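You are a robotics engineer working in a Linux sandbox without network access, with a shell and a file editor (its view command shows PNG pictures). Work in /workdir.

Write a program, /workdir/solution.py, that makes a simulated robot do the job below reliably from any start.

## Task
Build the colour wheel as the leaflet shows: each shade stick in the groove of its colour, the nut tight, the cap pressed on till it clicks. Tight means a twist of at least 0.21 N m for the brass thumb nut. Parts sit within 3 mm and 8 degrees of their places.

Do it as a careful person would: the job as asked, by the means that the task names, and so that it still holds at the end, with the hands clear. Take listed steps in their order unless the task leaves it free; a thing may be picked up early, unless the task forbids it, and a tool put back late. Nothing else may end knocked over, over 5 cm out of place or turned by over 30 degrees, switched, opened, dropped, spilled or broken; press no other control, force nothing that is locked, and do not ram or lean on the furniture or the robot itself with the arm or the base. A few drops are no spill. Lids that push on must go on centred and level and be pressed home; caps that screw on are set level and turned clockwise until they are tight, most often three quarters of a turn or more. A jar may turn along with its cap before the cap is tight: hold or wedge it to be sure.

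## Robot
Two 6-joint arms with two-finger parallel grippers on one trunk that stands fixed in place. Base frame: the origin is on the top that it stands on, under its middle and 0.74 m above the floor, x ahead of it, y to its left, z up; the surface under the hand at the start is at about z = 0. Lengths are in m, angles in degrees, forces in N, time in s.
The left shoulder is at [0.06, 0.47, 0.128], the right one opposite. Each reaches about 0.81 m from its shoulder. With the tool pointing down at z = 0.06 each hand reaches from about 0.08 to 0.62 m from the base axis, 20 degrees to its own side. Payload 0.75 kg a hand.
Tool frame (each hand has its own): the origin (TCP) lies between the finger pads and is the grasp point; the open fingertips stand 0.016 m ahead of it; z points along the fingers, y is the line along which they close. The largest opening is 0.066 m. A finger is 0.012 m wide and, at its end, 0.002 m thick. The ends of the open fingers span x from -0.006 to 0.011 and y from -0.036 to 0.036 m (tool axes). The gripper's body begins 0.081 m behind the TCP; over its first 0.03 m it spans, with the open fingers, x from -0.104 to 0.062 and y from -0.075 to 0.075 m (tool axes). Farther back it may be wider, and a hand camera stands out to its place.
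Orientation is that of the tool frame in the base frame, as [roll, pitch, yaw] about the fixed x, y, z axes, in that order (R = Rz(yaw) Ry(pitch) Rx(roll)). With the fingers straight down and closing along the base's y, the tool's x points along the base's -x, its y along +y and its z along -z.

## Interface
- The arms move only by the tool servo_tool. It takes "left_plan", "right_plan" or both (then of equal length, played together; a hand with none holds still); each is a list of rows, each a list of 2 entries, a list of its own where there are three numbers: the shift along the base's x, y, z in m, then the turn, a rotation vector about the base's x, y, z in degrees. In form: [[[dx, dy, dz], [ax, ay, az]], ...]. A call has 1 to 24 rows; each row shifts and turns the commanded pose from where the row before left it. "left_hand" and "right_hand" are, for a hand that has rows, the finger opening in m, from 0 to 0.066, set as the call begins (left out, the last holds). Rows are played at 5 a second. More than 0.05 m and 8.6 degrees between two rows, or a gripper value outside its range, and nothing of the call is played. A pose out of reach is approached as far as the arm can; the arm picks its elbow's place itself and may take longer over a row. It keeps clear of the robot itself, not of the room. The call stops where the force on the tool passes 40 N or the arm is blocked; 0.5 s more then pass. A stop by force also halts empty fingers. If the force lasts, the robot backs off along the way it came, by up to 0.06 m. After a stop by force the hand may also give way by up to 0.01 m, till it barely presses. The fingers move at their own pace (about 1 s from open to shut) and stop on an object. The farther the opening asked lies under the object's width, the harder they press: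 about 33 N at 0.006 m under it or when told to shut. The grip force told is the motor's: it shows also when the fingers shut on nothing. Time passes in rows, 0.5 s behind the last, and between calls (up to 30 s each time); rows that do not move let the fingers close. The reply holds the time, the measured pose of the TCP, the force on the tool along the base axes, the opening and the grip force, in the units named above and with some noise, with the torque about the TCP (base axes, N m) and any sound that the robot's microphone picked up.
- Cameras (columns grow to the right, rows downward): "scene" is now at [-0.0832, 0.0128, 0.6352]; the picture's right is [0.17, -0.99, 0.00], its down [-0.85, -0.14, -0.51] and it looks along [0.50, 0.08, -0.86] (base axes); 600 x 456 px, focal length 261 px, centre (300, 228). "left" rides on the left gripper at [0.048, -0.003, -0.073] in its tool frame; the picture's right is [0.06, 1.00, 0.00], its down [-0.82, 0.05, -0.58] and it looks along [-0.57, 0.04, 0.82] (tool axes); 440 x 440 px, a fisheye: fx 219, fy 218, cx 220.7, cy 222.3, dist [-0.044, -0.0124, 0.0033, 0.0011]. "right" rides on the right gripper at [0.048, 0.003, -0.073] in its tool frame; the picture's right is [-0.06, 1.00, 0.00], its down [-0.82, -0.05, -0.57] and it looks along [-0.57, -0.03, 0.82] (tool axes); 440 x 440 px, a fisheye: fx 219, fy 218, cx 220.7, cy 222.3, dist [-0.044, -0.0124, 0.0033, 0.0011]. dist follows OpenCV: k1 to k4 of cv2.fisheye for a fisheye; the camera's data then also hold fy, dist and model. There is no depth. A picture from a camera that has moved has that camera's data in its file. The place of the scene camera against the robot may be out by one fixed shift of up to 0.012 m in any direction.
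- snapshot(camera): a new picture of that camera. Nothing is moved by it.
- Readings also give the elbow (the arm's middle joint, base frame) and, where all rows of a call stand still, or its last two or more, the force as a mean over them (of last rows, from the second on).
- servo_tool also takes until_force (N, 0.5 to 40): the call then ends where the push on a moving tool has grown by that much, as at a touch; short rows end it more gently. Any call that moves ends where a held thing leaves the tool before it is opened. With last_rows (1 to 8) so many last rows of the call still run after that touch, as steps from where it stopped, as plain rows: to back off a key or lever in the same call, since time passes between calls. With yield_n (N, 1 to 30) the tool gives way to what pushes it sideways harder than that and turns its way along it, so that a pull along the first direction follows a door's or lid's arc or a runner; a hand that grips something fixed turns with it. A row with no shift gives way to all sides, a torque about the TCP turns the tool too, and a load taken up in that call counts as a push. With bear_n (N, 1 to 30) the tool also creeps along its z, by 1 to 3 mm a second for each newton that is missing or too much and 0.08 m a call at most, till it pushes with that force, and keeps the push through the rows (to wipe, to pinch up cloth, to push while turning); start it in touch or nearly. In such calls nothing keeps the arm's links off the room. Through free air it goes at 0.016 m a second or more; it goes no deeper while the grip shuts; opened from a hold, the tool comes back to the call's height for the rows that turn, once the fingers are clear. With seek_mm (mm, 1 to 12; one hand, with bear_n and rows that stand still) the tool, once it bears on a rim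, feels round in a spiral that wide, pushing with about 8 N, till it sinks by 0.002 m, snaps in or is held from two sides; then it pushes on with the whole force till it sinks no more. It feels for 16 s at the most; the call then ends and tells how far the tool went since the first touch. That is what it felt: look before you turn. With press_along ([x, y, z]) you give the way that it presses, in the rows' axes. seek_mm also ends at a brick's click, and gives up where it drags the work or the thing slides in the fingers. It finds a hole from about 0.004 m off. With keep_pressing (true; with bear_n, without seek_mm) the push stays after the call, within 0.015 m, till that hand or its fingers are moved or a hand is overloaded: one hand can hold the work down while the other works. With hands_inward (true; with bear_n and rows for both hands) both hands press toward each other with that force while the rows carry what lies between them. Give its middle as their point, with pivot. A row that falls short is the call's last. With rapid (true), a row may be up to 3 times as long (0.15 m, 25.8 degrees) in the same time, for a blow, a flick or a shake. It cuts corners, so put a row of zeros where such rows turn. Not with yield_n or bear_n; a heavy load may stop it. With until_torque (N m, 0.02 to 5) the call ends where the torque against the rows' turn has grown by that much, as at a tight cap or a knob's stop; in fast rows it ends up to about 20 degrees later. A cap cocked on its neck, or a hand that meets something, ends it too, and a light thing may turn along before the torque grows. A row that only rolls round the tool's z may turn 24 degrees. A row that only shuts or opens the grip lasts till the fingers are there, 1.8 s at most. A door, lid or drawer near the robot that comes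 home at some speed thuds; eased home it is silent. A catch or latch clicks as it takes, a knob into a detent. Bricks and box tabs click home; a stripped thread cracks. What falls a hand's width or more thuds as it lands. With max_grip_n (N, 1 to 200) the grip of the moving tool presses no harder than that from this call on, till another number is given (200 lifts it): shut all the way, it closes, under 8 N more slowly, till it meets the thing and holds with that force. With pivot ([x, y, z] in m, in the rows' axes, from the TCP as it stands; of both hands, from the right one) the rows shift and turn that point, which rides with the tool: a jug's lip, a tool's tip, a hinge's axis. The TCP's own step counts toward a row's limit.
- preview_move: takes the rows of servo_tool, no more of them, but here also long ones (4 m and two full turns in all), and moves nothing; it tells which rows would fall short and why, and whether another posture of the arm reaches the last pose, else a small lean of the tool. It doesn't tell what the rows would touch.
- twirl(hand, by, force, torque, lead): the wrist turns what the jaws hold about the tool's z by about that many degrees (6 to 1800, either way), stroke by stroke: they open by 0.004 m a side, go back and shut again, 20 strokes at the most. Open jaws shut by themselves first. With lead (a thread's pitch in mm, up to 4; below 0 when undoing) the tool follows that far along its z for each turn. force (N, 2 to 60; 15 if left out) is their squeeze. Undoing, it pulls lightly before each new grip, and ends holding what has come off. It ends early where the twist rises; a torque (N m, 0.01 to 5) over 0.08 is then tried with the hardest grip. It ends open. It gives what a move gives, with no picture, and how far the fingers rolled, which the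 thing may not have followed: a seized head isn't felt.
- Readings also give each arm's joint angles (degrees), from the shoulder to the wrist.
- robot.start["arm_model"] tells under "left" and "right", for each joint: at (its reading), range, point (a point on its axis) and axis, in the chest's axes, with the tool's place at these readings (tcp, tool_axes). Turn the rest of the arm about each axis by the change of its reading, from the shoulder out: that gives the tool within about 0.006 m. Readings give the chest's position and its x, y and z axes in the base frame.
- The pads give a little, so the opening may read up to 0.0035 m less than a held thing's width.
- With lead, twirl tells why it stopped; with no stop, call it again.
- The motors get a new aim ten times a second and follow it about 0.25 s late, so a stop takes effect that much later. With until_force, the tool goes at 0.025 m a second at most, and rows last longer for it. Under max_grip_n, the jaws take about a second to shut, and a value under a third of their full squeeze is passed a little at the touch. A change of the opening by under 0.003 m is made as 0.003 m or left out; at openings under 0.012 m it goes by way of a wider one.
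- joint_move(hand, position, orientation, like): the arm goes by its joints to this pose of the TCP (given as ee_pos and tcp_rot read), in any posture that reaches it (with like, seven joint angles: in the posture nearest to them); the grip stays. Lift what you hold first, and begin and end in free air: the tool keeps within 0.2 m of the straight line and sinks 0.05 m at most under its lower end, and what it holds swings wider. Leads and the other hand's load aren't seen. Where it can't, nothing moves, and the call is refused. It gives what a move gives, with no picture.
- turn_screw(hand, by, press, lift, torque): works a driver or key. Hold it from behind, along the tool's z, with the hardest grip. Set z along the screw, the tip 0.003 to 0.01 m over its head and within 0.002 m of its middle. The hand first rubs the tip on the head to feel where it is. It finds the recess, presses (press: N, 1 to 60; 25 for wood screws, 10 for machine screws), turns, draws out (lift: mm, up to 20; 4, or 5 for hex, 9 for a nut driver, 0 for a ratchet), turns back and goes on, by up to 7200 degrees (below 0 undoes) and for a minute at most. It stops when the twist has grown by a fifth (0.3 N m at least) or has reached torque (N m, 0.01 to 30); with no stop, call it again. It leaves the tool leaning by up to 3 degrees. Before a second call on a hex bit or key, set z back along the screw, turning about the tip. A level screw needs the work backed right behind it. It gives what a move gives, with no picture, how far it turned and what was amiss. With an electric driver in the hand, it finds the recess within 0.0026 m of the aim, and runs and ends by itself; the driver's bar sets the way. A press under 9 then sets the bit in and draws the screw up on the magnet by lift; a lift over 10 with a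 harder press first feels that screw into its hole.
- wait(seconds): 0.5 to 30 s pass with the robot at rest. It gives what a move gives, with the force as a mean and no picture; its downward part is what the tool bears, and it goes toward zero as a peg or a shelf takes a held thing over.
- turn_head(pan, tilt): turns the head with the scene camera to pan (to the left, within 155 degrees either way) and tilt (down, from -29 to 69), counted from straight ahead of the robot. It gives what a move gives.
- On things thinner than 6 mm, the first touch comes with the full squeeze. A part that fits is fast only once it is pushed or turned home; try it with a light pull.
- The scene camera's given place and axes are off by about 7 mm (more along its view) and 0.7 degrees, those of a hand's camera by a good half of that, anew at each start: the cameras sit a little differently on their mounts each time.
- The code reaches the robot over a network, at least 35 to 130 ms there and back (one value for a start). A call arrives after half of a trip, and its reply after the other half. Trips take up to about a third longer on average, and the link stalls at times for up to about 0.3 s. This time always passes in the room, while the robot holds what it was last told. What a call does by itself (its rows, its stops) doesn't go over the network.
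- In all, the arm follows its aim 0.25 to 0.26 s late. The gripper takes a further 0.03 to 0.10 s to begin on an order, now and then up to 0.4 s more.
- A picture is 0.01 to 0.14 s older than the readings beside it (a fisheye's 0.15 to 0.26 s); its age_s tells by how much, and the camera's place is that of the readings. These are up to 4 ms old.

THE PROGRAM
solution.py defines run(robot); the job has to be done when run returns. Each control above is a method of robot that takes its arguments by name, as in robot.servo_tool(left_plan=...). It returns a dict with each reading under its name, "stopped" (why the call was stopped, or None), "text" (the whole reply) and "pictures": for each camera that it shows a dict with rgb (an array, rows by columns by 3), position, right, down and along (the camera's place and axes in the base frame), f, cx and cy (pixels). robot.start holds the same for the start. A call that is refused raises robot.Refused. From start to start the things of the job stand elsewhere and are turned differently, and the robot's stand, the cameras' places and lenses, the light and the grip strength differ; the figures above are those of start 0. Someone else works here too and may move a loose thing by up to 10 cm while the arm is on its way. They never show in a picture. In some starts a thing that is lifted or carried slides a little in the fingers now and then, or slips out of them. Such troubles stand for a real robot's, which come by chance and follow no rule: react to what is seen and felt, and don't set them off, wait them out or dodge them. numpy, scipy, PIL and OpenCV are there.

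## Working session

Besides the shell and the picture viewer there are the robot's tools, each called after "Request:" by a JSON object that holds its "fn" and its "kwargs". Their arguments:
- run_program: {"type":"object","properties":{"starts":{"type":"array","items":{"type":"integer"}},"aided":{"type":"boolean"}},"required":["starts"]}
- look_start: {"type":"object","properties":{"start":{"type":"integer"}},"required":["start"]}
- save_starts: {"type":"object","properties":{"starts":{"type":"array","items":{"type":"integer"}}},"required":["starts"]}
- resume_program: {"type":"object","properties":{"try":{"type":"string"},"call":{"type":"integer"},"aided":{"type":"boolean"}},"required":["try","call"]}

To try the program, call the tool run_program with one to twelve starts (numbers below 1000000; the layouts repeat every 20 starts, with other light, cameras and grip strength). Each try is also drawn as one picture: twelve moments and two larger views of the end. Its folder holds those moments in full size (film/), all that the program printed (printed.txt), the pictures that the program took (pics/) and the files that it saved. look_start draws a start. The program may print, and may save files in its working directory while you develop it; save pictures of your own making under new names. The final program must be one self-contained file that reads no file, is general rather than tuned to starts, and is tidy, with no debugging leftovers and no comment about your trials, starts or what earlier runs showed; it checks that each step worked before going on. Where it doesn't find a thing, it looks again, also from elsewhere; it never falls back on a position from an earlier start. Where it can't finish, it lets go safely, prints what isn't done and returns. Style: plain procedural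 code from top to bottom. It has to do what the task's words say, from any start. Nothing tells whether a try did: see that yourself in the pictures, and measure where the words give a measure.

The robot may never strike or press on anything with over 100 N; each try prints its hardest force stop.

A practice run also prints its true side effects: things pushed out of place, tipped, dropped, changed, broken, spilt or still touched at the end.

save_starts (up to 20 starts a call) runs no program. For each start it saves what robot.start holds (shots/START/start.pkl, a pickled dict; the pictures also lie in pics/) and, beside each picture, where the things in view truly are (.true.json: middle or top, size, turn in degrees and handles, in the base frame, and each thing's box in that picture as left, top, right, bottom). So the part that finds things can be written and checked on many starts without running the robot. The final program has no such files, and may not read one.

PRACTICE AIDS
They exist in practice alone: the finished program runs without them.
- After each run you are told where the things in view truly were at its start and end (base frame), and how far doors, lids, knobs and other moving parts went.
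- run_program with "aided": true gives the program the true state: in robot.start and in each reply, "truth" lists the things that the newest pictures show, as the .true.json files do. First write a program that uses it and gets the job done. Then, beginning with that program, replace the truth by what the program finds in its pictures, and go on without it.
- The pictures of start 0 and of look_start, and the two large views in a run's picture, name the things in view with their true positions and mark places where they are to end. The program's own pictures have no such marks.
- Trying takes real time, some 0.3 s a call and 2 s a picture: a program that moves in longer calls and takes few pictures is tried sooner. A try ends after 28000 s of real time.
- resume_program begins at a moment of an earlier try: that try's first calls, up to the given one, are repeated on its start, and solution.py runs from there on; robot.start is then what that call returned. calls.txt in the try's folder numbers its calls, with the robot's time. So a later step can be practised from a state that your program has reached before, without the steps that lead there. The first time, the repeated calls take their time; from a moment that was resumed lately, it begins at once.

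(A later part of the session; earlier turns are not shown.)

```bash
cd /workdir && cat src/g_way.py src/h_plan.py src/i_find.py
```

```text
# ---------------------------------------------------------------- keeping clear

PARTS = list(COLOURS) + list(SHAPES)
MAT_HALF = np.array([0.14, 0.3])
PARK = {"left": frame(tool_axes(0), [0.24, 0.34, 0.23]), "right": frame(tool_axes(0), [0.24, -0.34, 0.23])}


def title(name):
    return name + " stick" * (name in COLOURS)


def seat(name):
    """Where a part belongs, in the wheel's frame."""
    if name in COLOURS:
        return frame(groove_axes(name)) @ frame(None, [PIN_CIRCLE, 0, STICK_THICK])
    if name == "cap":
        return frame(None, UP * (POST_HEIGHT - 0.0085))
    below = list(SHAPES)[:list(SHAPES).index(name)]
    return frame(None, UP * (STICK_THICK + sum(map(height_of, below))))


def floor_at(point, around=0.0):
    """The height of the mat or the table under a point, or the greater one around it."""
    return MAT_TOP if np.all(np.abs(apply(inverse(WORLD["mat"]), point)[:2]) < MAT_HALF + around) else 0.0


def outline(name):
    """Points on a part's surface, in its own frame."""
    if name in COLOURS:
        return np.array([[x, y, 0] for x in np.linspace(STICK_BACK, NAIL_END - 0.003, 11) for y in (-0.006, 0.006)] + [[NAIL_END, 0, 0]])
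    rims = np.array(SHAPES[name])
    return np.vstack([ring(r, z, 6 + int(r * 600)) for r, z in np.vstack([rims, (rims[1:] + rims[:-1]) / 2])])


def lowest(name, pose):
    return min(apply(pose, outline(name))[:, 2].min(), pose[2, 3])


def resting(name, pose, floor):
    """The pose moved up or down until the part's lowest point is at this height."""
    return shifted(pose, UP * (floor - lowest(name, pose)))


def obstacles(but=None, coming=()):
    """Points on all that a hand must not touch: wheel, parts in place or coming, loose parts, racks, trunk, leaflet, basket, cloth."""
    wheel = [ring(r, 0.003, int(r * 560)) for r in np.arange(0.082, 0.02, -0.012)] + [ring(0.065, -0.03, 30)]
    wheel += [ring(0.0035, z, 4) for z in np.arange(POST_HEIGHT, 0, -0.008)]
    wheel += [apply(seat(name), outline(name)) for name in WORLD["built"] + list(coming) if name != but]
    trunk = [ring(0.045 if z < 0.1 else 0.034, z, 24) for z in np.arange(0.01, 0.35, 0.012)]
    leaflet = [[MAT_HALF[0] + 0.027 + 0.45 * z, y, z] for z in np.arange(0, 0.29, 0.018) for y in np.arange(-0.27, 0.28, 0.018)]
    beside = [[0.08 + x, -0.35 - y, z] for x in np.arange(0, 0.2, 0.018) for y in np.arange(0, 0.25, 0.018)
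              for z in (0.03, 0.06, 0.09) if z > 0.08 or x * y == 0]
    beside += [[x, y, 0.03] for x in np.arange(-0.1, 0.11, 0.02) for y in np.arange(0.41, 0.6, 0.02)]
    parts = [apply(pose, outline(name)) for name, pose in WORLD["places"].items() if name != but]
    return np.vstack([apply(WORLD["wheel"], np.vstack(wheel)), apply(WORLD["mat"], leaflet + beside)] + trunk + parts + WORLD["rails"])


def hand_boxes(opening):
    """Boxes round the gripper's body, its two cameras and its fingers, in the tool frame."""
    boxes = [[[-0.039, -0.076, -0.22], [0.032, 0.076, -0.078]], [[0.03, -0.011, -0.096], [0.062, 0.011, -0.074]],
             [[-0.12, -0.025, -0.145], [-0.06, 0.025, -0.095]], [[-0.06, -0.015, -0.16], [-0.039, 0.015, -0.11]]]
    lengths = (0, 0.009, 0.02, 0.032, 0.044, 0.06, 0.094)
    for near, far in zip(lengths, lengths[1:]):
        back, front, thick = max(-0.003 - 0.35 * far, -0.028), min(0.008 + 0.27 * far, 0.032), 0.002 + 0.23 * far if far <= 0.06 else 0.04
        boxes += [[[back, inner, 0.016 - far], [front, inner + thick, 0.016 - near]] for inner in (opening / 2, -opening / 2 - thick)]
    return np.array(boxes)


def clearance(pose, boxes, points):
    """Least distance from the boxes of a hand at this pose to the points."""
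    local = apply(inverse(pose), points)
    local = local[np.all((local > boxes[:, 0].min(0) - 0.03) & (local < boxes[:, 1].max(0) + 0.03), 1)][:, None]
    outside = np.maximum(np.maximum(boxes[:, 0] - local, local - boxes[:, 1]), 0)
    return np.sqrt((outside ** 2).sum(2).min(initial=0.03 ** 2))


def raised(hand, pose, height):
    """The pose lifted to a height, and drawn away from the trunk and towards the shoulder as far as need be."""
    lifted = shifted(pose, UP * max(0, height - pose[2, 3]))
    camera = apply(lifted, [-0.09, 0, -0.12]) * [1, 1, 0]
    if height > pose[2, 3]:
        lifted = shifted(lifted, unit(camera) * np.clip(0.1 - np.linalg.norm(camera), 0, 0.02))
    inward = unit((ARMS[hand]["shoulder"] - pose[:3, 3]) * [1, 1, 0])
    for pull in np.arange(0, 0.09, 0.005):
        if posture(hand, shifted(lifted, pull * inward)) is not None:
            return shifted(lifted, pull * inward)
    return pose


def ways(hand, goal):
    """Ways to a pose, each as legs up, across and down: the low and straight ones first, then those that turn in the open,
    and at last those that begin by drawing away from the wheel."""
    q, start = ARMS[hand]["q"], hand_pose(hand)
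    near = np.linalg.norm(gap(goal, start) * np.repeat([1, 0.1], 3)) < 0.05
    side = np.sign(ARMS[hand]["shoulder"][1])
    choices = [(0, 0, None)] * int(near) + [(height, bow, None) for height in (0.075, 0.105, 0.14, 0.175, 0.21, 0.24)
                                            for bow in ((0,) if near else (0, 0.05, -0.05, 0.11, -0.11))]
    choices += [(0.21, 0, [x, side * y, 0.21]) for y in (0.15, 0.05, 0.25) for x in (0.2, 0.27, 0.13)]
    for away in (0, 0.04):
        foot = shifted(start, away * unit((start - WORLD["wheel"])[:3, 3] * [1, 1, 0]))
        for height, bow, place in choices:
            try:
                up = line(hand, q, foot, 0.01) if away else []
                up += line(hand, ([q] + up)[-1], raised(hand, foot, height)) if height > start[2, 3] + 0.003 else []
                across = []
                for stop in ([frame(end[:3, :3], place) for end in (start, goal)] if place else []) + [raised(hand, goal, height)]:
                    across += line(hand, ([q] + up + across)[-1], stop, bow=bow)
                yield up, across, line(hand, across[-1], goal, 0.02) if height > goal[2, 3] else []
            except Trouble:
                continue


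def load_clearance(name, pose, points):
    """Least distance from a part at this pose, taken as a box or a cylinder, to the points."""
    local, body = apply(inverse(pose), points), outline(name)
    if name in SHAPES:
        local = np.c_[np.hypot(local[:, 0], local[:, 1]), np.zeros(len(local)), local[:, 2]]
    return clearance(np.eye(4), np.array([[body.min(0), body.max(0)]]), local)


def route(hand, goal, opening):
    """The legs of the first clear way to a pose, or else of the clearest."""
    arm, points, boxes = ARMS[hand], obstacles(), hand_boxes(opening)

    def room(pose):
        return min(clearance(pose, boxes, points), load_clearance(arm["load"], pose @ arm["held"], points) if arm["load"] else 1)

    def margin(q):
        pose = forward(hand, q + arm["offsets"])[0]
        return (room(pose) + 0.001) / min([0.018] + [0.001 + spare + 0.15 * np.linalg.norm(pose[:3, 3] - end) for end, spare in ends])

    ends = [(pose[:3, 3], 0.8 * room(pose)) for pose in (hand_pose(hand), goal)]
    best = (0.45, None)
    for legs in ways(hand, goal):
        path = np.array(sum(legs, [arm["q"]]))
        least = min(map(margin, np.vstack([path[1:], (path[1:] + path[:-1]) / 2])))
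        if least >= 1:
            return legs
        best = max(best, (least, legs), key=lambda way: way[0])
    if best[1] is None:
        raise Trouble("the %s hand finds no clear way" % hand)
    return best[1]


def park(hand):
    if np.linalg.norm(gap(PARK[hand], hand_pose(hand)) * np.repeat([1, 0.1], 3)) > 0.02:
        travel(hand, PARK[hand])


def travel(hand, goal, opening=None):
    """Takes the hand and its load to a pose; the other hand makes room first."""
    if goal is not PARK[hand]:
        park(HANDS[1 - HANDS.index(hand)])
    legs = [leg for leg in route(hand, goal, max(opening or 0, reading(hand, "gripper_width"))) if leg]
    for leg in legs:
        follow(hand, leg, opening=opening if leg is legs[0] else None, rest=2 * (leg is legs[-1]))


# ---------------------------------------------------------------- choosing grips

WIDTHS = {"cover": 0.028, "sleeve": 0.022, "washer": 0.022, "nut": 0.029, "cap": 0.0173, **{colour: 0.0124 for colour in COLOURS}}
OPENINGS = {name: width + (0.011 if name == "washer" else 0.015) for name, width in WIDTHS.items()}
# Where a round part is gripped: the height on its axis, and how far the fingertips reach past that point.
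GRIP_POINTS = {"cover": (0.016, 0.007), "sleeve": (0.018, 0.008), "washer": (0.001, 0.004), "nut": (0.0095, 0.007), "cap": (0.007, 0.0048)}
TIP = np.array([0.003, 0, 0.016])
NAIL = np.array([0.062, 0, 0])


def doubt():
    """A chance cost that grows with each failed attempt, so that the next one goes about it differently."""
    return WORLD["attempt"] * WORLD["dice"].rand()


def strain(hand, pose, name, points, rise=0.02):
    """How awkward a pose is for the hand, by reach and by room; infinite where it will not do."""
    postures = [posture(hand, shifted(pose, UP * z), 2 * DEG) for z in (rise, 0)]
    if postures[0] is None or postures[1] is None:
        return np.inf
    boxes = hand_boxes(OPENINGS[name])
    room, above = (clearance(shifted(pose, UP * z), boxes, points) for z in (0, 0.015))
    corners = apply(pose, np.where(pose[2, :3] > 0, boxes[:4, 0], boxes[:4, 1]))
    if room < 0.002 or any(corner[2] < floor_at(corner, 0.06) + 0.006 for corner in corners):
        return np.inf
    return max(0, 42 - postures[0][2] / DEG) / 6 + max(0, 0.005 - room) * 400 + max(0, 0.012 - above) * 300


def round_grip(name, heading, lean):
    """The tool's pose in the frame of a round part."""
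    height, reach = GRIP_POINTS[name]
    axes = tool_axes(heading, lean)
    return frame(axes, UP * height - axes @ [0.002, 0, TIP[2] - reach])


def grips(name, pose):
    """Ways to take a part that lies at this pose: their cost and the tool's pose in the part's frame."""
    floor = floor_at(pose[:3, 3])
    if name in COLOURS:
        flat = pose[2, 3] < floor + 0.006
        for cost, lean in ((0, 0), (2, 6)) if flat else ((0, 7), (1, 12), (2, 0)):
            axes = tool_axes(0, lean * DEG)
            yield cost, frame(axes, NAIL - UP * (0.002 if flat else 0.0065) - axes @ TIP)
        return
    upright, most = np.cos(12 * DEG), 80 if pose[2, 2] > -0.7 else 145
    headings = np.arange(0, 360, 15) * DEG if abs(pose[2, 2]) > upright else bearing(pose[2]) + np.array([0, np.pi])
    for lean in (0, 10, -10, 20, -20, 30) if pose[2, 2] > upright else range(-most, most + 1, 5):
        for heading in headings:
            grip = round_grip(name, heading, lean * DEG)
            slant = np.arccos(-(pose @ grip)[2, 2]) / DEG
            tips = apply(pose @ grip, TIP + [[0.005, 0, 0], [-0.005, 0, 0]])[:, 2].min()
            across = abs((pose @ grip)[:3, 1] @ WORLD["mat"][:3, 0]) if name == "washer" and pose[2, 3] > floor + 0.004 else 0
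            if slant < 56 and across < 0.55:
                yield (lean / 20) ** 2 + (slant / 30) ** 2 + 3 * across, shifted(grip, pose[2, :3] * max(0, floor - 0.0005 - tips))


def holds(name, grip):
    """Ways to hold a part over its place: their cost and its pose in the wheel's frame as it goes over the pin or post."""
    if name in COLOURS:
        return [((pitch - 2) / 4 + (roll / 5) ** 2, seat(name) @ frame(rotation([0, -pitch * DEG, 0]) @ rotation([roll * DEG, 0, 0])))
                for pitch in (2, 7) for roll in (0, 5, -5, 10, -10, 14, -14)]
    # A part that is held much askew is hard to measure, and a cap hard to press.
    cost = 30 * (1 + grip[2, 2]) * (name == "cap" or grip[2, 2] > -0.85)
    return [(cost, frame(turn_z(turn * DEG), UP * (POST_HEIGHT - 0.006))) for turn in range(0, 360, 30)]


def viewpoint(hand, name, above):
    """A pose over the post, moved aside until neither the fingers nor the load hide the wheel."""
    ahead, sight = unit(np.cross(above[:3, 1], UP)), above[:3, :3] @ [-0.4, 0, 1]
    to_wheel = (WORLD["wheel"] - above @ ARMS[hand]["mount"])[:3, 3]
    aside = max((to_wheel - sight * to_wheel[2] / sight[2]) @ ahead, 0.06 * (name == "cover"))
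    return raised(hand, shifted(above, ahead * aside), 0)


def placing(hand, name, grip, points):
    """The easiest way to hold a part over its place with this grip: cost and pose in the wheel's frame."""
    ways = [(np.inf, None)]
    for cost, hold in holds(name, grip):
        goal = WORLD["wheel"] @ hold @ grip
        cost += strain(hand, goal, name, points)
        if name in SHAPES and cost < np.inf:
            cost += 0.2 * abs(posture(hand, goal)[5]) + strain(hand, shifted(goal, UP * (seat(name)[2, 3] - hold[2, 3] + 0.004)), name, points)
            cost += 0.2 * strain(hand, viewpoint(hand, name, shifted(goal, UP * 0.02)), name, points, 0)
        ways.append((cost + doubt(), hold))
    return min(ways, key=lambda way: way[0])


def takings(name, pose, points):
    """For each hand and lean the easiest way to take a part: cost, hand and grip, the best first."""
    best = {}
    for hand in HANDS:
        for cost, grip in grips(name, pose):
            cost += strain(hand, pose @ grip, name, points)
            if cost < np.inf:
                cost += 0.2 * abs(posture(hand, pose @ grip)[5]) * (name in SHAPES) + doubt()
                key = (hand, round(grip[2, 0], 2))
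                best[key] = min(best.get(key, (np.inf,)), (cost, hand, grip), key=lambda way: way[0])
    return sorted(best.values(), key=lambda way: way[0]) or [(np.inf, None, None)]


def plan(name, pose, coming=()):
    """The easiest way for one hand to bring a part to its place: whole cost, cost of placing it, hand and grip."""
    points, best = obstacles(name, coming), (np.inf, np.inf, None, None)
    for cost, hand, grip in takings(name, pose, points):
        if cost < best[0]:
            more = placing(hand, name, grip, points)[0]
            best = min(best, (cost + more, more, hand, grip), key=lambda way: way[0])
    return best


def free_spots(name):
    """Poses on the mat or the table, clear of everything, where a part could be set down; those between the arms first."""
    points = obstacles(name)
    tree, spots = cKDTree(points[points[:, 2] < 0.08, :2]), []
    offset = frame(None, UP * STICK_THICK - NAIL) if name in COLOURS else np.eye(4)
    for x in np.arange(0.1, 0.42, 0.015):
        for y in np.arange(-0.18, 0.181, 0.02):
            for heading in np.arange(0, 360, 30 if name in COLOURS else 360) * DEG:
                pose = frame(turn_z(heading), [x, y, 0]) @ offset
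                body = apply(pose, outline(name))
                floors = {floor_at(corner + spare) for corner in body[::len(body) // 3] for spare in ring(0.022, 0, 4)}
                room = tree.query(body[:, :2])[0].min()
                if len(floors) == 1 and room > 0.018:
                    spots.append((np.hypot(x - 0.16, y) - 3 * min(room, 0.04), shifted(pose, UP * floors.pop())))
    return [spot for _, spot in sorted(spots, key=lambda entry: entry[0])]


def nearer_hand(name):
    place = apply(WORLD["wheel"] @ seat(name), NAIL * (name in COLOURS))
    return min(HANDS, key=lambda hand: np.linalg.norm(place - ARMS[hand]["shoulder"]))


def plan_relay(hand, name, grip, tilts=(0, 12, 24)):
    """Where to set a part down with this grip so that it is easily brought to its place: whole cost and pose.
    A round part may be let go at a tilt that eases the hand's lean; from a slight one it rights itself.
    One that was taken upside down is stood on its rim, to be taken again from its other side."""
    points, ways, spots = obstacles(name), [], free_spots(name)
    upright = np.cross(grip[:3, 2], -UP)
    for tilt in (0,) if name in COLOURS else tilts if grip[2, 2] < 0.4 else (90,) + tilts[4:]:
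        attitude = rotation(unit(upright) * min(tilt * DEG, np.arccos(-np.clip(grip[2, 2], -1, 1))))
        for spot in spots:
            for turn in (0,) if name in COLOURS else np.arange(0, 360, 45) * DEG:
                pose = resting(name, spot @ frame(turn_z(turn) @ attitude), spot[2, 3])
                at = shifted(pose @ grip, UP * 0.002)
                cost = strain(hand, at, name, points, 0.06) + 400 * max(0, 0.015 - clearance(at, hand_boxes(0.05), points))
                if cost < 4 and (tilt != 90 or takings(name, pose, points)[0][0] < 9):
                    whole, last, taker, _ = plan(name, spot)
                    ways.append((cost + whole + tilt / 12, pose))
                    if taker == nearer_hand(name) and cost + whole - last < 1:
                        return ways[-1]
                    break
            if len(ways) > (150 if name in COLOURS else 8):
                break
        if ways:
            break
    return min(ways, key=lambda way: way[0], default=(np.inf, None))


# ---------------------------------------------------------------- finding things on the table

TABLE = np.array([0.28, 0.0, 0.0])
TABLE_HALF = (0.3, 0.48)
RACK_TOP = 0.02


def spot_mat(picture):
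    """The pose of the grey mat's middle."""
    cell = 0.003
    flat, points = plan_view(picture, frame(None, TABLE + UP * 0.004), 0.4, 0.54, cell)
    grey = tint(flat)[..., 1]
    grey = np.clip(grey, *np.percentile(grey, [35, 80]))
    x, y = np.meshgrid(np.arange(-66, 67) * cell, np.arange(-114, 115) * cell, indexing="ij")
    best = (-np.inf, None)
    for yaw in np.arange(-12, 12.1, 1.0) * DEG:
        depth = np.minimum(MAT_HALF[0] - np.abs(x * np.cos(yaw) + y * np.sin(yaw)), MAT_HALF[1] - np.abs(y * np.cos(yaw) - x * np.sin(yaw)))
        border = np.clip(depth / cell, -1, 1) * (np.abs(depth) < 0.016)
        scores = cv2.filter2D(grey - grey.mean(), -1, (border - border.mean()).astype(np.float32))
        if scores.max() > best[0]:
            best = (scores.max(), frame(turn_z(yaw), points.reshape(-1, 3)[scores.argmax()] * [1, 1, 0]))
    return best[1]


def off_limits(points):
    """Which points lie where the leaflet, the basket or the robot's feet are."""
    local = apply(inverse(WORLD["mat"]), points)
    barred = (local[..., 0] > MAT_HALF[0] + 0.035) | ((local[..., 0] > 0.05) & (local[..., 1] < -MAT_HALF[1] - 0.04))
    for foot, radius in [(ARMS[hand]["shoulder"], 0.15) for hand in HANDS] + [(np.zeros(3), 0.05)]:
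        barred |= np.linalg.norm((points - foot)[..., :2], axis=-1) < radius
    return barred


def unexplained(picture, points):
    """Which points are well in view, not hidden by the wheel and not off limits."""
    eye, wheel = picture["pose"][:3, 3], WORLD["wheel"][:3, 3]
    sight = eye + (points - eye) * ((eye[2] - wheel[2]) / (eye[2] - points[..., 2:]))
    covered = (np.linalg.norm(sight - wheel, axis=-1) < 0.085) & (points[..., 2] < wheel[2] - 0.01)
    steep = np.linalg.norm((points - eye)[..., :2], axis=-1) < 1.5 * eye[2]
    return in_view(picture, pixels(picture, points)) & steep & ~covered & ~off_limits(points)


def other_parts(name):
    """The known poses of all parts but this one, loose or in place."""
    poses = dict(WORLD["places"], **{other: WORLD["wheel"] @ seat(other) for other in WORLD["built"]})
    return {other: pose for other, pose in poses.items() if other != name}


def masked(picture, name, points, margin, depth):
    """Which points the camera sees within a margin of another known part that lies at most this deep below them."""
    eye = picture["pose"][:3, 3]
    others = np.vstack([apply(pose, outline(other)) for other, pose in other_parts(name).items()] + [eye + UP])
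    others = others[others[:, 2] > points[..., 2].min() - depth]
    apart = cKDTree(unit(others - eye)).query(unit(points - eye), distance_upper_bound=0.15)[0]
    return apart * np.linalg.norm(points - eye, axis=-1) < margin


def peaks(scores, count, apart):
    """Indices of the highest scores that lie some cells apart."""
    scores, found = scores.copy(), []
    for _ in range(count):
        row, column = np.unravel_index(scores.argmax(), scores.shape)
        found.append((row, column))
        scores[max(0, row - apart):row + apart + 1, max(0, column - apart):column + apart + 1] = -1
    return found


def spot_sticks(picture, colours, height, headings):
    """For each colour the likeliest poses of a stick at this height, with their scores."""
    cell, half = 0.002, 24
    flat, points = plan_view(picture, frame(None, TABLE + UP * height), *TABLE_HALF, cell)
    flat, allowed = tone(flat), unexplained(picture, points)
    fine = np.arange(-2 * half - 0.5, 2 * half + 1) * cell / 2
    x, y = np.meshgrid(fine, fine, indexing="ij")
    scores = np.empty((len(colours), len(headings)) + flat.shape[:2], np.float32)
    for k, heading in enumerate(headings):
        along, across = x * np.cos(heading) + y * np.sin(heading), y * np.cos(heading) - x * np.sin(heading)
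        window = ((np.abs(along) < 0.046) & (np.abs(across) < 0.013))[::2, ::2].astype(np.float32)
        window /= window.sum()
        variance = (cv2.filter2D(flat ** 2, -1, window) - cv2.filter2D(flat, -1, window) ** 2).sum(2)
        for c, colour in enumerate(colours):
            paint = cv2.resize(stick_paint(colour, along + 0.033, across).astype(np.float32), window.shape, interpolation=cv2.INTER_AREA)
            paint = tone(cv2.GaussianBlur(paint, (0, 0), 1.0))
            paint -= np.tensordot(window, paint, 2)
            power = (window[..., None] * paint ** 2).sum()
            product = sum(cv2.filter2D(flat[..., i], -1, window * paint[..., i]) for i in range(3))
            scores[c, k] = product / np.sqrt(power * (np.maximum(variance, 0) + 0.15 * power)) * allowed
    return {colour: [(scores[c, :, i, j].max(), frame(turn_z(headings[scores[c, :, i, j].argmax()]), points[i, j]) @ frame(None, [-0.033, 0, 0]))
                     for i, j in peaks(scores[c].max(0), 6, 10)] for c, colour in enumerate(colours)}


def ring_mean(image, inner, outer, cell):
    """The mean of a plan view over a ring round each cell."""
    steps = np.arange(-int(outer / cell) - 1, int(outer / cell) + 2) * cell
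    radius = np.hypot(*np.meshgrid(steps, steps))
    weights = np.clip((outer - radius) / cell + 0.5, 0, 1) * np.clip((radius - inner) / cell + 0.5 + (inner == 0), 0, 1)
    return cv2.filter2D(image, -1, (weights / weights.sum()).astype(np.float32))


def spot_round(picture, name):
    """The likeliest places of a round part, with their scores, leaving out the places of the other parts."""
    cell = 0.0015
    height = {"cover": 0.006, "sleeve": 0.025, "washer": 0.008, "nut": 0.013, "cap": 0.011}[name]
    flat, points = plan_view(picture, frame(None, TABLE + UP * (height + 0.005)), *TABLE_HALF, cell)
    allowed = unexplained(picture, points)
    on_mat = np.all(np.abs(apply(inverse(WORLD["mat"]), points)[..., :2]) < MAT_HALF - 0.02, 2)
    if (allowed & on_mat).any():
        flat = flat * (np.array([140, 144, 150], np.float32) / np.median(flat[allowed & on_mat] + 1, 0))
    hue, light = tint(flat), np.log(flat.sum(2) + 40)
    if name == "cover":
        dark = np.clip((np.median(light) - light - 0.4) / 0.5, 0, 1) * (np.linalg.norm(hue[..., :2], axis=2) < 0.17)
        scores = ring_mean(dark, 0, 0.04, cell) - 1.5 * ring_mean(dark, 0.049, 0.058, cell)
    elif name == "nut":
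        yellow = np.clip(-hue[..., 1] - 1.5 * np.maximum(0, np.abs(hue[..., 0] - 0.09) - 0.07), 0, 0.4)
        face = ring_mean(light, 0.007, 0.012, cell)
        glint = np.clip(face - ring_mean(light, 0.019, 0.025, cell) - 0.1, 0, 0.3) * (face - ring_mean(light, 0, 0.003, cell) > 0.15)
        scores = 6 * (ring_mean(yellow, 0.005, 0.013, cell) - ring_mean(yellow, 0.019, 0.025, cell)) + 5 * glint
        scores += 1.5 * np.minimum(face - ring_mean(light, 0, 0.003, cell), 0.4)
        scores *= np.clip(ring_mean(yellow, 0.005, 0.013, cell) / 0.08, 0, 1)
    elif name == "washer":
        inside, outside = ring_mean(light, 0.005, 0.01, cell), ring_mean(light, 0.014, 0.019, cell)
        rough = np.sqrt(np.maximum(ring_mean(light ** 2, 0.005, 0.01, cell) - inside ** 2, 0))
        rough += np.sqrt(np.maximum(ring_mean(light ** 2, 0.014, 0.019, cell) - outside ** 2, 0))
        scores = np.abs(inside - outside) / (rough + 0.1) * np.clip(2 - 20 * np.linalg.norm(ring_mean(hue, 0.005, 0.01, cell)[..., :2], axis=2), 0, 1)
    else:
        pink = np.clip((hue[..., 0] - 0.1) / 0.15, 0, 1) * np.clip((0.5 * hue[..., 0] + hue[..., 1] + 0.03) / 0.08, 0, 1) * (hue[..., 1] < 0.15)
        pink = pink.astype(np.float32)
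        scores = ring_mean(pink, 0, 0.016, cell) if name == "sleeve" else ring_mean(pink, 0, 0.007, cell) - 2 * ring_mean(pink, 0.015, 0.021, cell)
    scores = scores * (allowed & ~masked(picture, name, points, 0.01, 0.03)) * (np.where(on_mat, 1, 0.4) if name == "washer" else 1)
    return [(scores[cell], frame(None, np.r_[points[cell][:2], floor_at(points[cell])])) for cell in peaks(scores, 4, 15)]
```

```bash
cd /workdir && cat src/j_ready.py src/k_sticks.py src/l_search.py
```

```text
# Views of the wheel: turn from the shoulder's bearing, distance back, height and lean; the last ones are spares.
VIEWS = ((0, 0.11, 0.19, 0), (0, 0.03, 0.19, 25), (-50, 0.11, 0.17, 0), (-65, 0.1, 0.11, 0), (0, 0.1, 0.1, 0), (0, 0.12, 0.11, -15),
         (0, 0.08, 0.11, 25), (60, 0.1, 0.11, 0), (50, 0.07, 0.16, 15), (35, 0.08, 0.11, 25), (35, 0.12, 0.11, -15), (-35, 0.08, 0.11, 25),
         (-35, 0.12, 0.11, -15), (95, 0.1, 0.13, 0), (-95, 0.1, 0.13, 0), (20, 0.05, 0.2, 0))


def look_over():
    """A picture from the head with the hands out of the way, shifted so that it agrees with the hands' view of the wheel."""
    for hand in HANDS:
        park(hand)
    picture = look("scene")
    picture["pose"] = shifted(picture["pose"], WORLD["shift"])
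    return picture


def calibrate_hand(hand):
    """Shows the wheel to a hand's camera from several sides; tells whether it was seen often enough."""
    seen = 0
    for turn, back, height, lean in VIEWS:
        centre = WORLD["wheel"][:3, 3]
        heading = bearing(centre - ARMS[hand]["shoulder"]) + turn * DEG
        goal = frame(tool_axes(heading, lean * DEG), np.r_[centre[:2], height] - back * level(heading))
        if seen < 9 and posture(hand, goal, 2 * DEG) is not None and clearance(goal, hand_boxes(0.066), obstacles()) > 0.02:
            travel(hand, goal)
            if add_view(hand):
                seen += 1
                calibrate()
    return seen >= 4


def taken(name, pose):
    """Whether another part is known to lie where this one is thought to be."""
    middle = apply(pose, outline(name).mean(0))
    return any(np.linalg.norm(apply(at, outline(other).mean(0)) - middle) < 0.016 for other, at in other_parts(name).items())


def read_rack(hand):
    """Looks down on the sticks on this hand's side of the mat and notes where each colour lies."""
    side = np.sign(ARMS[hand]["shoulder"][1])
    heading = bearing(WORLD["mat"][:3, 0]) + side * 90 * DEG
    travel(hand, frame(tool_axes(heading, -8 * DEG), apply(WORLD["mat"], [0, side * 0.27, 0.14])))
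    picture = look(hand)
    missing = [colour for colour in COLOURS if colour not in WORLD["places"]]
    for colour, guesses in spot_sticks(picture, missing, RACK_TOP, [heading]).items():
        for score, guess in guesses:
            likely = score > 0.4 and side * apply(inverse(WORLD["mat"]), guess[:3, 3])[1] > 0.1 and not taken(colour, guess)
            pose = see_stick(picture, colour, guess, 4) if likely else None
            if pose is not None and shows_colour(picture, pose, colour) and not taken(colour, pose):
                WORLD["places"][colour] = pose
                WORLD["rails"].append(apply(pose, [[x, y, -0.002] for x in (0.001, 0.04) for y in (-0.018, -0.006, 0.006, 0.018)]))
                break


def get_ready():
    """Finds the mat and the wheel, calibrates the hands on the wheel and notes where the parts lie."""
    for hand in HANDS:
        move(hand, PARK[hand])
        step(hand, PARK[hand])
    picture = look("scene")
    for _ in range(3):
        rough = spot_wheel(picture)[0]
        WORLD.update(mat=spot_mat(picture), wheel=rough, views=[])
        for arm in ARMS.values():
            arm.update(offsets=np.zeros(6), mount=arm["told_mount"])
        seen = all(calibrate_hand(hand) for hand in HANDS)
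        picture = look_over()
        if seen and np.linalg.norm(gap(spot_wheel(picture)[0], rough) * np.repeat([1, 0.05], 3)) < 0.012:
            break
    else:
        raise Trouble("the wheel is not seen well")
    WORLD["shift"] = (WORLD["wheel"] - rough)[:3, 3] * [1, 1, 0]
    WORLD["mat"] = shifted(WORLD["mat"], WORLD["shift"])
    picture["pose"] = shifted(picture["pose"], WORLD["shift"])
    for hand in HANDS[::-1]:
        read_rack(hand)
    for name in ("cover", "sleeve", "cap", "nut", "washer"):
        WORLD["places"][name] = spot_round(picture, name)[0][1]


# ---------------------------------------------------------------- handling parts

# How far above their places the nut and the cap rest before they are turned or pressed home.
LOOSE = {"nut": 0.009, "cap": 0.004}


def flattened(pose):
    """The pose with its slight tilt left out; a marked tilt is kept."""
    return frame(turn_z(bearing(pose[:3, 0])), pose[:3, 3]) if pose[2, 2] > np.cos(5 * DEG) else pose


def see(picture, name, pose, reach, loose=False):
    """Finds a part near a pose, which may be loose in tilt too; returns None if it is not there."""
    if name in COLOURS:
        return see_stick(picture, name, pose, reach)
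    pose, share = see_round(picture, name, pose, reach, *(0.003, 0.04) if loose else ())
    return pose if share > 0.45 else None


def look_at_part(hand, name, reach):
    """Measures a loose part anew from where the hand stands."""
    pose = WORLD["places"].pop(name)
    pose = see(look(hand), name, pose, reach, pose[2, 2] < 0.99)
    if pose is None:
        raise Trouble("the %s is not where it was" % title(name))
    WORLD["places"][name] = flattened(pose)
    return WORLD["places"][name]


def look_at_load(hand, strict=True):
    """Measures how the load sits in the fingers; returns the picture."""
    arm, picture = ARMS[hand], look(hand)
    pose = see(picture, arm["load"], hand_pose(hand) @ arm["held"], 24, True)
    if reading(hand, "gripper_width") < 0.006 or (pose is None and strict):
        raise Trouble("the %s is not in the fingers as it should be" % title(arm["load"]))
    if pose is not None:
        arm["held"] = inverse(hand_pose(hand)) @ pose
    return picture


def look_at_wheel(picture):
    """The wheel's pose as this close picture shows it; a marked shift, turn or tilt is noted for later."""
    pose, _, count = measure_wheel(picture, 0, (0.002, 0.008))
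    if count < 45 or np.linalg.norm(gap(picture["pose"] @ pose, WORLD["wheel"]) * np.repeat([1, 0.15], 3)) > 0.002:
        other, _, more = measure_wheel(picture, 24, (0.004, 0.03))
        pose, count = (other, more) if more > count else (pose, count)
    if count < 30:
        before, WORLD["wheel"] = WORLD["wheel"], spot_wheel(picture)[0]
        pose, _, count = measure_wheel(picture, 12, (0.004, 0.03))
        WORLD["wheel"] = before
    if count < 30:
        raise Trouble("the wheel is not where it was")
    pose = picture["pose"] @ pose
    shift = gap(pose, WORLD["wheel"])
    if np.linalg.norm(shift[3:5]) > DEG and count > 55:
        WORLD["wheel"] = pose
    elif np.linalg.norm(shift[:2]) > 0.003 or abs(shift[5]) > 2 * DEG:
        WORLD["wheel"] = frame(turn_z(shift[5]) @ WORLD["wheel"][:3, :3], WORLD["wheel"][:3, 3] + shift[:3] * [1, 1, 0])
    return pose


def take(hand, name, grip):
    """Picks a part up with this grip."""
    arm = ARMS[hand]
    travel(hand, shifted(WORLD["places"][name] @ grip, UP * 0.035), OPENINGS[name])
    pose = look_at_part(hand, name, 30)
    step(hand, shifted(pose @ grip, UP * 0.012))
    pose = look_at_part(hand, name, 8)
    lower(hand, pose @ grip)
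    width = set_fingers(hand, 0.0, max_grip_n=18)
    if abs(width - WIDTHS[name]) > 0.004:
        raise Trouble("the fingers missed the %s" % title(name))
    arm.update(load=name, held=inverse(hand_pose(hand)) @ WORLD["places"].pop(name))
    WORLD["heard"] = []
    move(hand, shifted(hand_pose(hand), UP * 0.016), 0.008)
    look_at_load(hand)


def let_go(hand):
    """Opens the fingers and lifts them clear, and notes where the load was left."""
    arm, name = ARMS[hand], ARMS[hand]["load"]
    WORLD["places"][name] = hand_pose(hand) @ arm["held"]
    arm.update(load=None, held=np.eye(4))
    set_fingers(hand, OPENINGS[name])
    move(hand, raised(hand, hand_pose(hand), hand_pose(hand)[2, 3] + 0.02), 0.01)


def set_down(hand):
    """Sets the load down at a free spot, upright if its grip allows."""
    arm, name = ARMS[hand], ARMS[hand]["load"]
    spot = plan_relay(hand, name, inverse(arm["held"]), (0, 12, 24, 32, 180))[1]
    if spot is None:
        raise Trouble("there is no room to set the %s down" % title(name))
    travel(hand, shifted(spot @ inverse(arm["held"]), UP * 0.025))
    look_at_load(hand, False)
    goal = spot @ inverse(arm["held"])
    lower(hand, shifted(goal, UP * max(0.001, floor_at(spot[:3, 3]) + 0.001 - apply(goal, TIP)[2])))
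    let_go(hand)


def engage(hand, hold, wheel=None):
    """Lines the load's hole up over the pin or post and lowers it on to it, a little aside if it does not go."""
    arm = ARMS[hand]

    def miss(aside):
        picture = look_at_load(hand)
        goal = shifted((look_at_wheel(picture) if wheel is None else wheel) @ hold, aside)
        error = gap(goal, hand_pose(hand) @ arm["held"])
        return goal @ inverse(arm["held"]), np.linalg.norm(error[:2]), -error[2]

    for offset in ((0, 0), (0, 0), (1, 0), (-1, 0), (0, 1), (0, -1)):
        aside = hand_pose(hand)[:3, :2] @ offset * [0.0013, 0.0013, 0]
        for attempt in range(5):
            goal, off, above = miss(aside)
            if off < 0.0008 + 0.0001 * attempt and above < 0.012:
                break
            settle(hand, shifted(goal, UP * 0.0085))
        lower(hand, shifted(goal, UP * 0.0003))
        _, off, above = miss(np.zeros(3))
        if off < (0.0016 if wheel is None else 0.003) and above < 0.0035:
            return
        move(hand, shifted(hand_pose(hand), UP * 0.013), 0.007)
    raise Trouble("the %s does not go on" % title(arm["load"]))


def misplacement(picture, name):
    """How far a part lies off its place on the wheel: sideways, upwards, in tilt and in turn; infinite if it is not seen there."""
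    place = look_at_wheel(picture) @ seat(name)
    pose = see(picture, name, shifted(place, UP * LOOSE.get(name, 0) / 2), 12 + 1000 * LOOSE.get(name, 0), True)
    if pose is None or (name in SHAPES and not shows_paint(picture, pose, name)) or (name == "white" and not shows_white_end(picture, pose)):
        return np.full(4, np.inf)
    miss = gap(inverse(place) @ pose, np.eye(4))
    return np.array([np.linalg.norm(miss[:2]), miss[2], np.linalg.norm(miss[3:5]), abs(miss[5]) * (name in COLOURS)])


def in_place(picture, name):
    """Whether a close picture shows a part in its groove or on the post, if not yet turned or pressed home."""
    limits = (0.0018, 0.002, 6 * DEG, 5 * DEG) if name in COLOURS else (0.003, 0.003 + LOOSE.get(name, 0), 8 * DEG, 1)
    return np.all(misplacement(picture, name) < limits)


def leave(hand):
    """Lets go of the load and checks that it is in its place."""
    name = ARMS[hand]["load"]
    let_go(hand)
    if not in_place(look(hand), name):
        raise Trouble("the %s is not seen in its place" % title(name))


def seat_stick(hand, hold):
    """Lowers the held stick's hole over its pin and leaves it in its groove."""
    travel(hand, shifted(WORLD["wheel"] @ hold @ inverse(ARMS[hand]["held"]), UP * 0.022))
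    engage(hand, hold)
    leave(hand)


def lead_down(hand, hold, wheel, end):
    """Leads the load down the post to this height; where its bore catches, it is lifted off and tried a little aside."""
    height, aside = hold[2, 3], np.zeros(3)
    asides = [level(turn * DEG) * size for size in (0.0013, 0.0022) for turn in (0, 180, 90, 270)]
    while height > end:
        deeper = max(end, height - 0.014)
        goal = wheel @ frame(hold[:3, :3], UP * deeper) @ inverse(ARMS[hand]["held"])
        step(hand, shifted(goal, aside))
        short = hand_pose(hand)[2, 3] - goal[2, 3]
        if short < 0.004:
            height = deeper
        elif asides:
            aside, height = asides.pop(0), deeper + short
            relax(hand)
            step(hand, shifted(goal, aside + UP * (short + 0.003)))
        else:
            relax(hand)
            return


def put_on_post(hand, hold):
    """Brings the held part's bore over the tip of the post and leads it down, but for the cap, to the parts below."""
    arm, name = ARMS[hand], ARMS[hand]["load"]
    above = shifted(WORLD["wheel"] @ hold @ inverse(arm["held"]), UP * 0.02)
    travel(hand, viewpoint(hand, name, above))
    wheel = look_at_wheel(look_at_load(hand))
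    if np.linalg.norm(gap(above, hand_pose(hand))[:3]) > 0.01:
        travel(hand, shifted(wheel @ hold @ inverse(arm["held"]), UP * 0.02))
    engage(hand, hold, wheel)
    if name != "cap":
        lead_down(hand, hold, wheel, seat(name)[2, 3] + LOOSE.get(name, 0) + (0.0045 if name == "washer" else 0.002))
        leave(hand)


def pick(name):
    """Takes a part with a hand that can bring it to its place, by way of the table if it is better changed over or turned."""
    for relays in range(3):
        cost, _, hand, grip = plan(name, WORLD["places"][name])
        first, giver, way = takings(name, WORLD["places"][name], obstacles(name))[0]
        if relays == 2 or cost <= first + 3.5 or cost <= first + 3.5 + plan_relay(giver, name, way)[0]:
            break
        take(giver, name, way)
        set_down(giver)
        if name in COLOURS:
            look_at_part(giver, name, 24)
        else:
            locate(name)
    if hand is None:
        raise Trouble("no hand can bring the %s to its place" % title(name))
    take(hand, name, grip)
    return hand, placing(hand, name, grip, obstacles(name))[1]


# ---------------------------------------------------------------- searching

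# Places on the mat, from its middle, that the hands look down on when the head does not see a part.
SURVEY = ((0, 0.17), (0, -0.17), (-0.13, 0.08), (-0.13, -0.08), (0.1, 0.1), (0.1, -0.1), (-0.05, 0.31), (-0.05, -0.31))
# A line of sight of the hand's camera, in the tool frame, that passes clear of the fingers.
SIGHT = unit([-0.2, 0, 1])


def look_down(point, nearest, slant=0):
    """A picture of a point from above or at a slant, from no nearer than this, by the hand that gets there most easily."""
    points, views = obstacles(), []
    for hand in HANDS:
        for turn in np.arange(-150, 151, 30) * DEG:
            for lean in (-10, 0, 15, 30):
                axes = tool_axes(bearing(point - ARMS[hand]["shoulder"]) + turn, lean * DEG)
                for distance in np.arange(nearest, 0.29, 0.03):
                    view = frame(axes, point - axes @ (distance * SIGHT + ARMS[hand]["mount"][:3, 3]))
                    q = posture(hand, shifted(view, UP * 0.02), 3 * DEG)
                    if q is not None and clearance(view, hand_boxes(0.066), points) > 0.018:
                        cost = abs(turn) / 2 + 30 * distance + abs(lean - slant) / 20 + max(0, 1.1 - q[2]) * 3
                        views.append((cost + doubt(), hand, view))
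                        break
    if not views:
        raise Trouble("no hand gets a view")
    _, hand, view = min(views, key=lambda entry: entry[0])
    travel(hand, view, 0.066)
    return look(hand)


def guesses(picture, name):
    """The poses at which a picture may show a part, the likeliest first."""
    if name in SHAPES:
        return [pose for score, pose in spot_round(picture, name) if score > 0.15]
    found = [entry for height in (MAT_TOP + STICK_THICK, RACK_TOP, WHEEL_TOP + 0.004)
             for entry in spot_sticks(picture, [name], height, np.arange(0, 360, 12) * DEG)[name]]
    return [pose for score, pose in sorted(found, key=lambda entry: -entry[0])
            if score > 0.35 and not taken(name, pose) and not off_limits(apply(pose, [[0, 0, 0], NAIL])).any()][:6]


def inspect(name, guess):
    """Looks closely at a place where a part may be, and notes its pose if it is there."""
    # Only a slanting view shows whether the nut's collar points up.
    picture = look_down(apply(guess, outline(name).mean(0)), 0.13, 30 * (name == "nut"))
    if name in COLOURS:
        poses = (see_stick(picture, name, pose, 30 if pose is guess else 8) for pose in [guess] + guesses(picture, name))
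        pose = next((pose for pose in poses if pose is not None and shows_colour(picture, pose, name) and not taken(name, pose)), None)
    else:
        pose, share = see_round_anyhow(picture, name, guess)
        if share < 0.55 or not shows_paint(picture, pose, name) or masked(picture, name, apply(pose, outline(name).mean(0)), 0.006, 0):
            pose = None
    if pose is not None:
        WORLD["places"][name] = flattened(pose)
    return pose is not None


def locate(name):
    """Finds a part where it last was, or else by the head's camera, or else by the hands' cameras."""
    if name in WORLD["places"] and inspect(name, WORLD["places"][name]):
        return
    WORLD["places"].pop(name, None)
    for spot in (None,) + SURVEY:
        picture = look_over() if spot is None else look_down(apply(WORLD["mat"], np.r_[spot, 0]), 0.23)
        if any(inspect(name, guess) for guess in guesses(picture, name)[:2]):
            return
    raise Trouble("the %s is not to be found" % title(name))
```

```bash
cd /workdir && cat src/m_nut.py src/n_main.py
```

```text
# ---------------------------------------------------------------- the nut and the cap

TIGHT = 0.21
WRIST_FRICTION = 0.06
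STROKE = 300 * DEG


def clicked():
    """Whether anything has clicked since the last part was picked up."""
    return any("snap" in sound or "click" in sound for sound in WORLD["heard"])


def bear_down(hand, force, give):
    """Aims ever further below what the tool touches until it pushes with this force, has sunk this far or something clicks."""
    start, height = ARMS[hand]["aim"], hand_pose(hand)[2, 3]
    for depth in np.arange(0.008, force / 500 + 0.005, 0.004):
        play(hand, [shifted(start, -UP * depth)], rest=2)
        if reading(hand, "force")[2] > force or hand_pose(hand)[2, 3] < height - give or clicked():
            break


def over_post(hand, height):
    """The tool's axes that run most nearly along the post with the TCP this high over the wheel."""
    top, tilt = apply(WORLD["wheel"], UP * height), rotation(np.cross(UP, WORLD["wheel"][:3, 2]))
    for lean in np.arange(0, 25, 0.5) * DEG:
        axes = tilt @ tool_axes(bearing(top - ARMS[hand]["shoulder"]), lean)
        q = posture(hand, frame(axes, top))
        if q is not None and q[2] > 28 * DEG:
            return axes
    raise Trouble("the post is out of reach")


def twist(hand):
    """The torque that the wrist exerts clockwise about the tool, its own friction included."""
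    return -reading(hand, "wrist_torque") @ forward(hand, ARMS[hand]["q"])[0][:3, 2]


def twist_home(hand):
    """Turns the seated nut on in small steps till it is amply tight or the fingers slip past its corners.
    Returns the greatest twist that it took, less the wrist's own friction."""
    greatest = 0
    for _ in range(25):
        play(hand, [ARMS[hand]["aim"] @ frame(turn_z(3 * DEG))], rest=2)
        if reading(hand, "gripper_width") < WIDTHS["nut"] - 0.004:
            break
        greatest = max(greatest, twist(hand) - WRIST_FRICTION)
        if greatest > 1.6 * TIGHT or (greatest > TIGHT and twist(hand) < greatest / 2):
            break
    return greatest


def tighten_nut():
    """Screws the nut down stroke by stroke, bearing on it so that the stand cannot turn along."""
    hand = nearer_hand("nut")
    arm, twists, seated = ARMS[hand], [], False

    def grip(wheel, rise):
        axes = over_post(hand, POST_HEIGHT + 0.012) @ turn_z(-STROKE / 2)
        return frame(axes, apply(wheel @ seat("nut"), UP * (rise + 0.0105)) - 0.0105 * axes[:, 2])

    above = grip(WORLD["wheel"], LOOSE["nut"])
    travel(hand, raised(hand, above, above[2, 3] + 0.02), OPENINGS["nut"])
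    for _ in range(18):
        picture = look(hand)
        aside, rise = misplacement(picture, "nut")[:2]
        if aside > 0.003:
            raise Trouble("the nut is not on the post")
        if twists and rise < 0.0025 and max(twists) > TIGHT * (1.35 if len(twists) < 3 else 1):
            move(hand, raised(hand, above, above[2, 3] + 0.02), 0.01)
            print("The nut took a twist of %.2f N m." % max(twists))
            return
        goal = grip(look_at_wheel(picture), rise)
        step(hand, goal)
        if np.linalg.norm(gap(goal, hand_pose(hand))[:2]) > 0.0015:
            settle(hand, goal, 0.001)
        relax(hand)
        set_fingers(hand, 0.0, max_grip_n=200)
        bear_down(hand, 13, 0.003)
        start = arm["q"][5]
        if seated:
            twists.append(twist_home(hand))
            seated = twists[-1] > 0.1
        else:
            seated = bool(play(hand, [arm["aim"] @ frame(turn_z(STROKE * k / 3)) for k in (1, 2, 3)], until_torque=0.15)["stopped"])
        relax(hand)
        set_fingers(hand, OPENINGS["nut"])
        back = (start - arm["q"][5]) * (arm["axes"][5] @ arm["tcp"][:3, 2])
        play(hand, [arm["aim"] @ frame(turn_z(back * k / 3)) for k in (1, 2, 3)], rest=2)
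    raise Trouble("the nut does not get tight")


def press_cap(hand=None):
    """Presses the cap home with the hand that holds it, or else from above with shut fingers."""
    if hand:
        set_fingers(hand, 0.0, max_grip_n=200)
        relax(hand)
        bear_down(hand, 30, 0.008)
        relax(hand)
        leave(hand)
    if not clicked():
        top = seat("cap")[2, 3] + LOOSE["cap"] + height_of("cap")
        hand = nearer_hand("cap")
        axes = over_post(hand, top + 0.03)
        travel(hand, frame(axes, apply(WORLD["wheel"], UP * (top + 0.012)) - axes @ TIP), OPENINGS["cap"])
        goal = frame(axes, apply(look_at_wheel(look(hand)), UP * (top + 0.002)) - axes @ TIP)
        set_fingers(hand, 0.0)
        settle(hand, goal)
        relax(hand)
        bear_down(hand, 32, 0.012)
        relax(hand)
        move(hand, shifted(goal, UP * 0.01), 0.01)
        set_fingers(hand, OPENINGS["cap"])
        if not (clicked() and in_place(look(hand), "cap")):
            raise Trouble("the cap does not click")


# ---------------------------------------------------------------- the job

def free_hand(hand):
    """Rids a hand of its load without letting it fall, and lifts it clear."""
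    arm = ARMS[hand]
    relax(hand)
    if arm["load"] and reading(hand, "gripper_width") < 0.006:
        arm.update(load=None, held=np.eye(4))
    if arm["load"]:
        foot = (inverse(WORLD["wheel"]) @ hand_pose(hand) @ arm["held"])[:3, 3]
        if arm["load"] in SHAPES and np.hypot(*foot[:2]) < 0.004 and foot[2] < POST_HEIGHT - 0.003:
            let_go(hand)
        else:
            set_down(hand)
    elif reading(hand, "grip_force") > 3:
        set_fingers(hand, min(reading(hand, "gripper_width") + 0.016, 0.066))
        move(hand, raised(hand, hand_pose(hand), hand_pose(hand)[2, 3] + 0.025), 0.01)


def view_place(name):
    """A close picture of a part's place on the wheel, once the head has seen where the wheel stands."""
    rough, score = spot_wheel(look_over())
    if score > 0.5 and np.linalg.norm(gap(rough, WORLD["wheel"]) * np.repeat([1, 0.08], 3)) > 0.015:
        WORLD["wheel"] = rough
    return look_down(apply(WORLD["wheel"] @ seat(name), outline(name).mean(0)), 0.13, 15 * (name in SHAPES))


def build(name, doubted=False):
    """Brings a part to its place and makes it fast there; after any trouble it looks again and starts anew."""
    for attempt in range(8):
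        try:
            hand, WORLD["attempt"] = None, attempt
            if attempt or doubted:
                for each in HANDS:
                    free_hand(each)
            if not ((attempt or doubted) and in_place(view_place(name), name)):
                if attempt or name in SHAPES or name not in WORLD["places"]:
                    locate(name)
                hand, hold = pick(name)
                (seat_stick if name in COLOURS else put_on_post)(hand, hold)
            WORLD["places"].pop(name, None)
            if name == "nut":
                WORLD["built"].append(name)
                tighten_nut()
            if name == "cap":
                press_cap(hand)
            WORLD["places"].pop(name, None)
            WORLD["built"] += [name] * (name not in WORLD["built"])
            return
        except Trouble as trouble:
            WORLD["built"] = [other for other in WORLD["built"] if other != name]
            print("Trouble with the %s: %s." % (title(name), trouble))
    raise Trouble("the %s could not be put in its place" % title(name))


def check_sticks():
    """Makes sure that all sticks still lie in their grooves before they are covered."""
    picture = look_down(WORLD["wheel"][:3, 3], 0.16)
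    for colour in COLOURS:
        if not in_place(picture, colour):
            WORLD["built"].remove(colour)
            build(colour, True)


def run(robot):
    set_up(robot)
    try:
        get_ready()
        for colour in COLOURS:
            build(colour)
        check_sticks()
        for name in SHAPES:
            build(name)
    except Trouble as trouble:
        print("Stopped: %s. Not done: %s." % (trouble, ", ".join(title(name) for name in PARTS if name not in WORLD["built"])))
    for hand in HANDS:
        try:
            free_hand(hand)
            park(hand)
        except Trouble as trouble:
            print("The %s hand is not clear: %s." % (hand, trouble))
```

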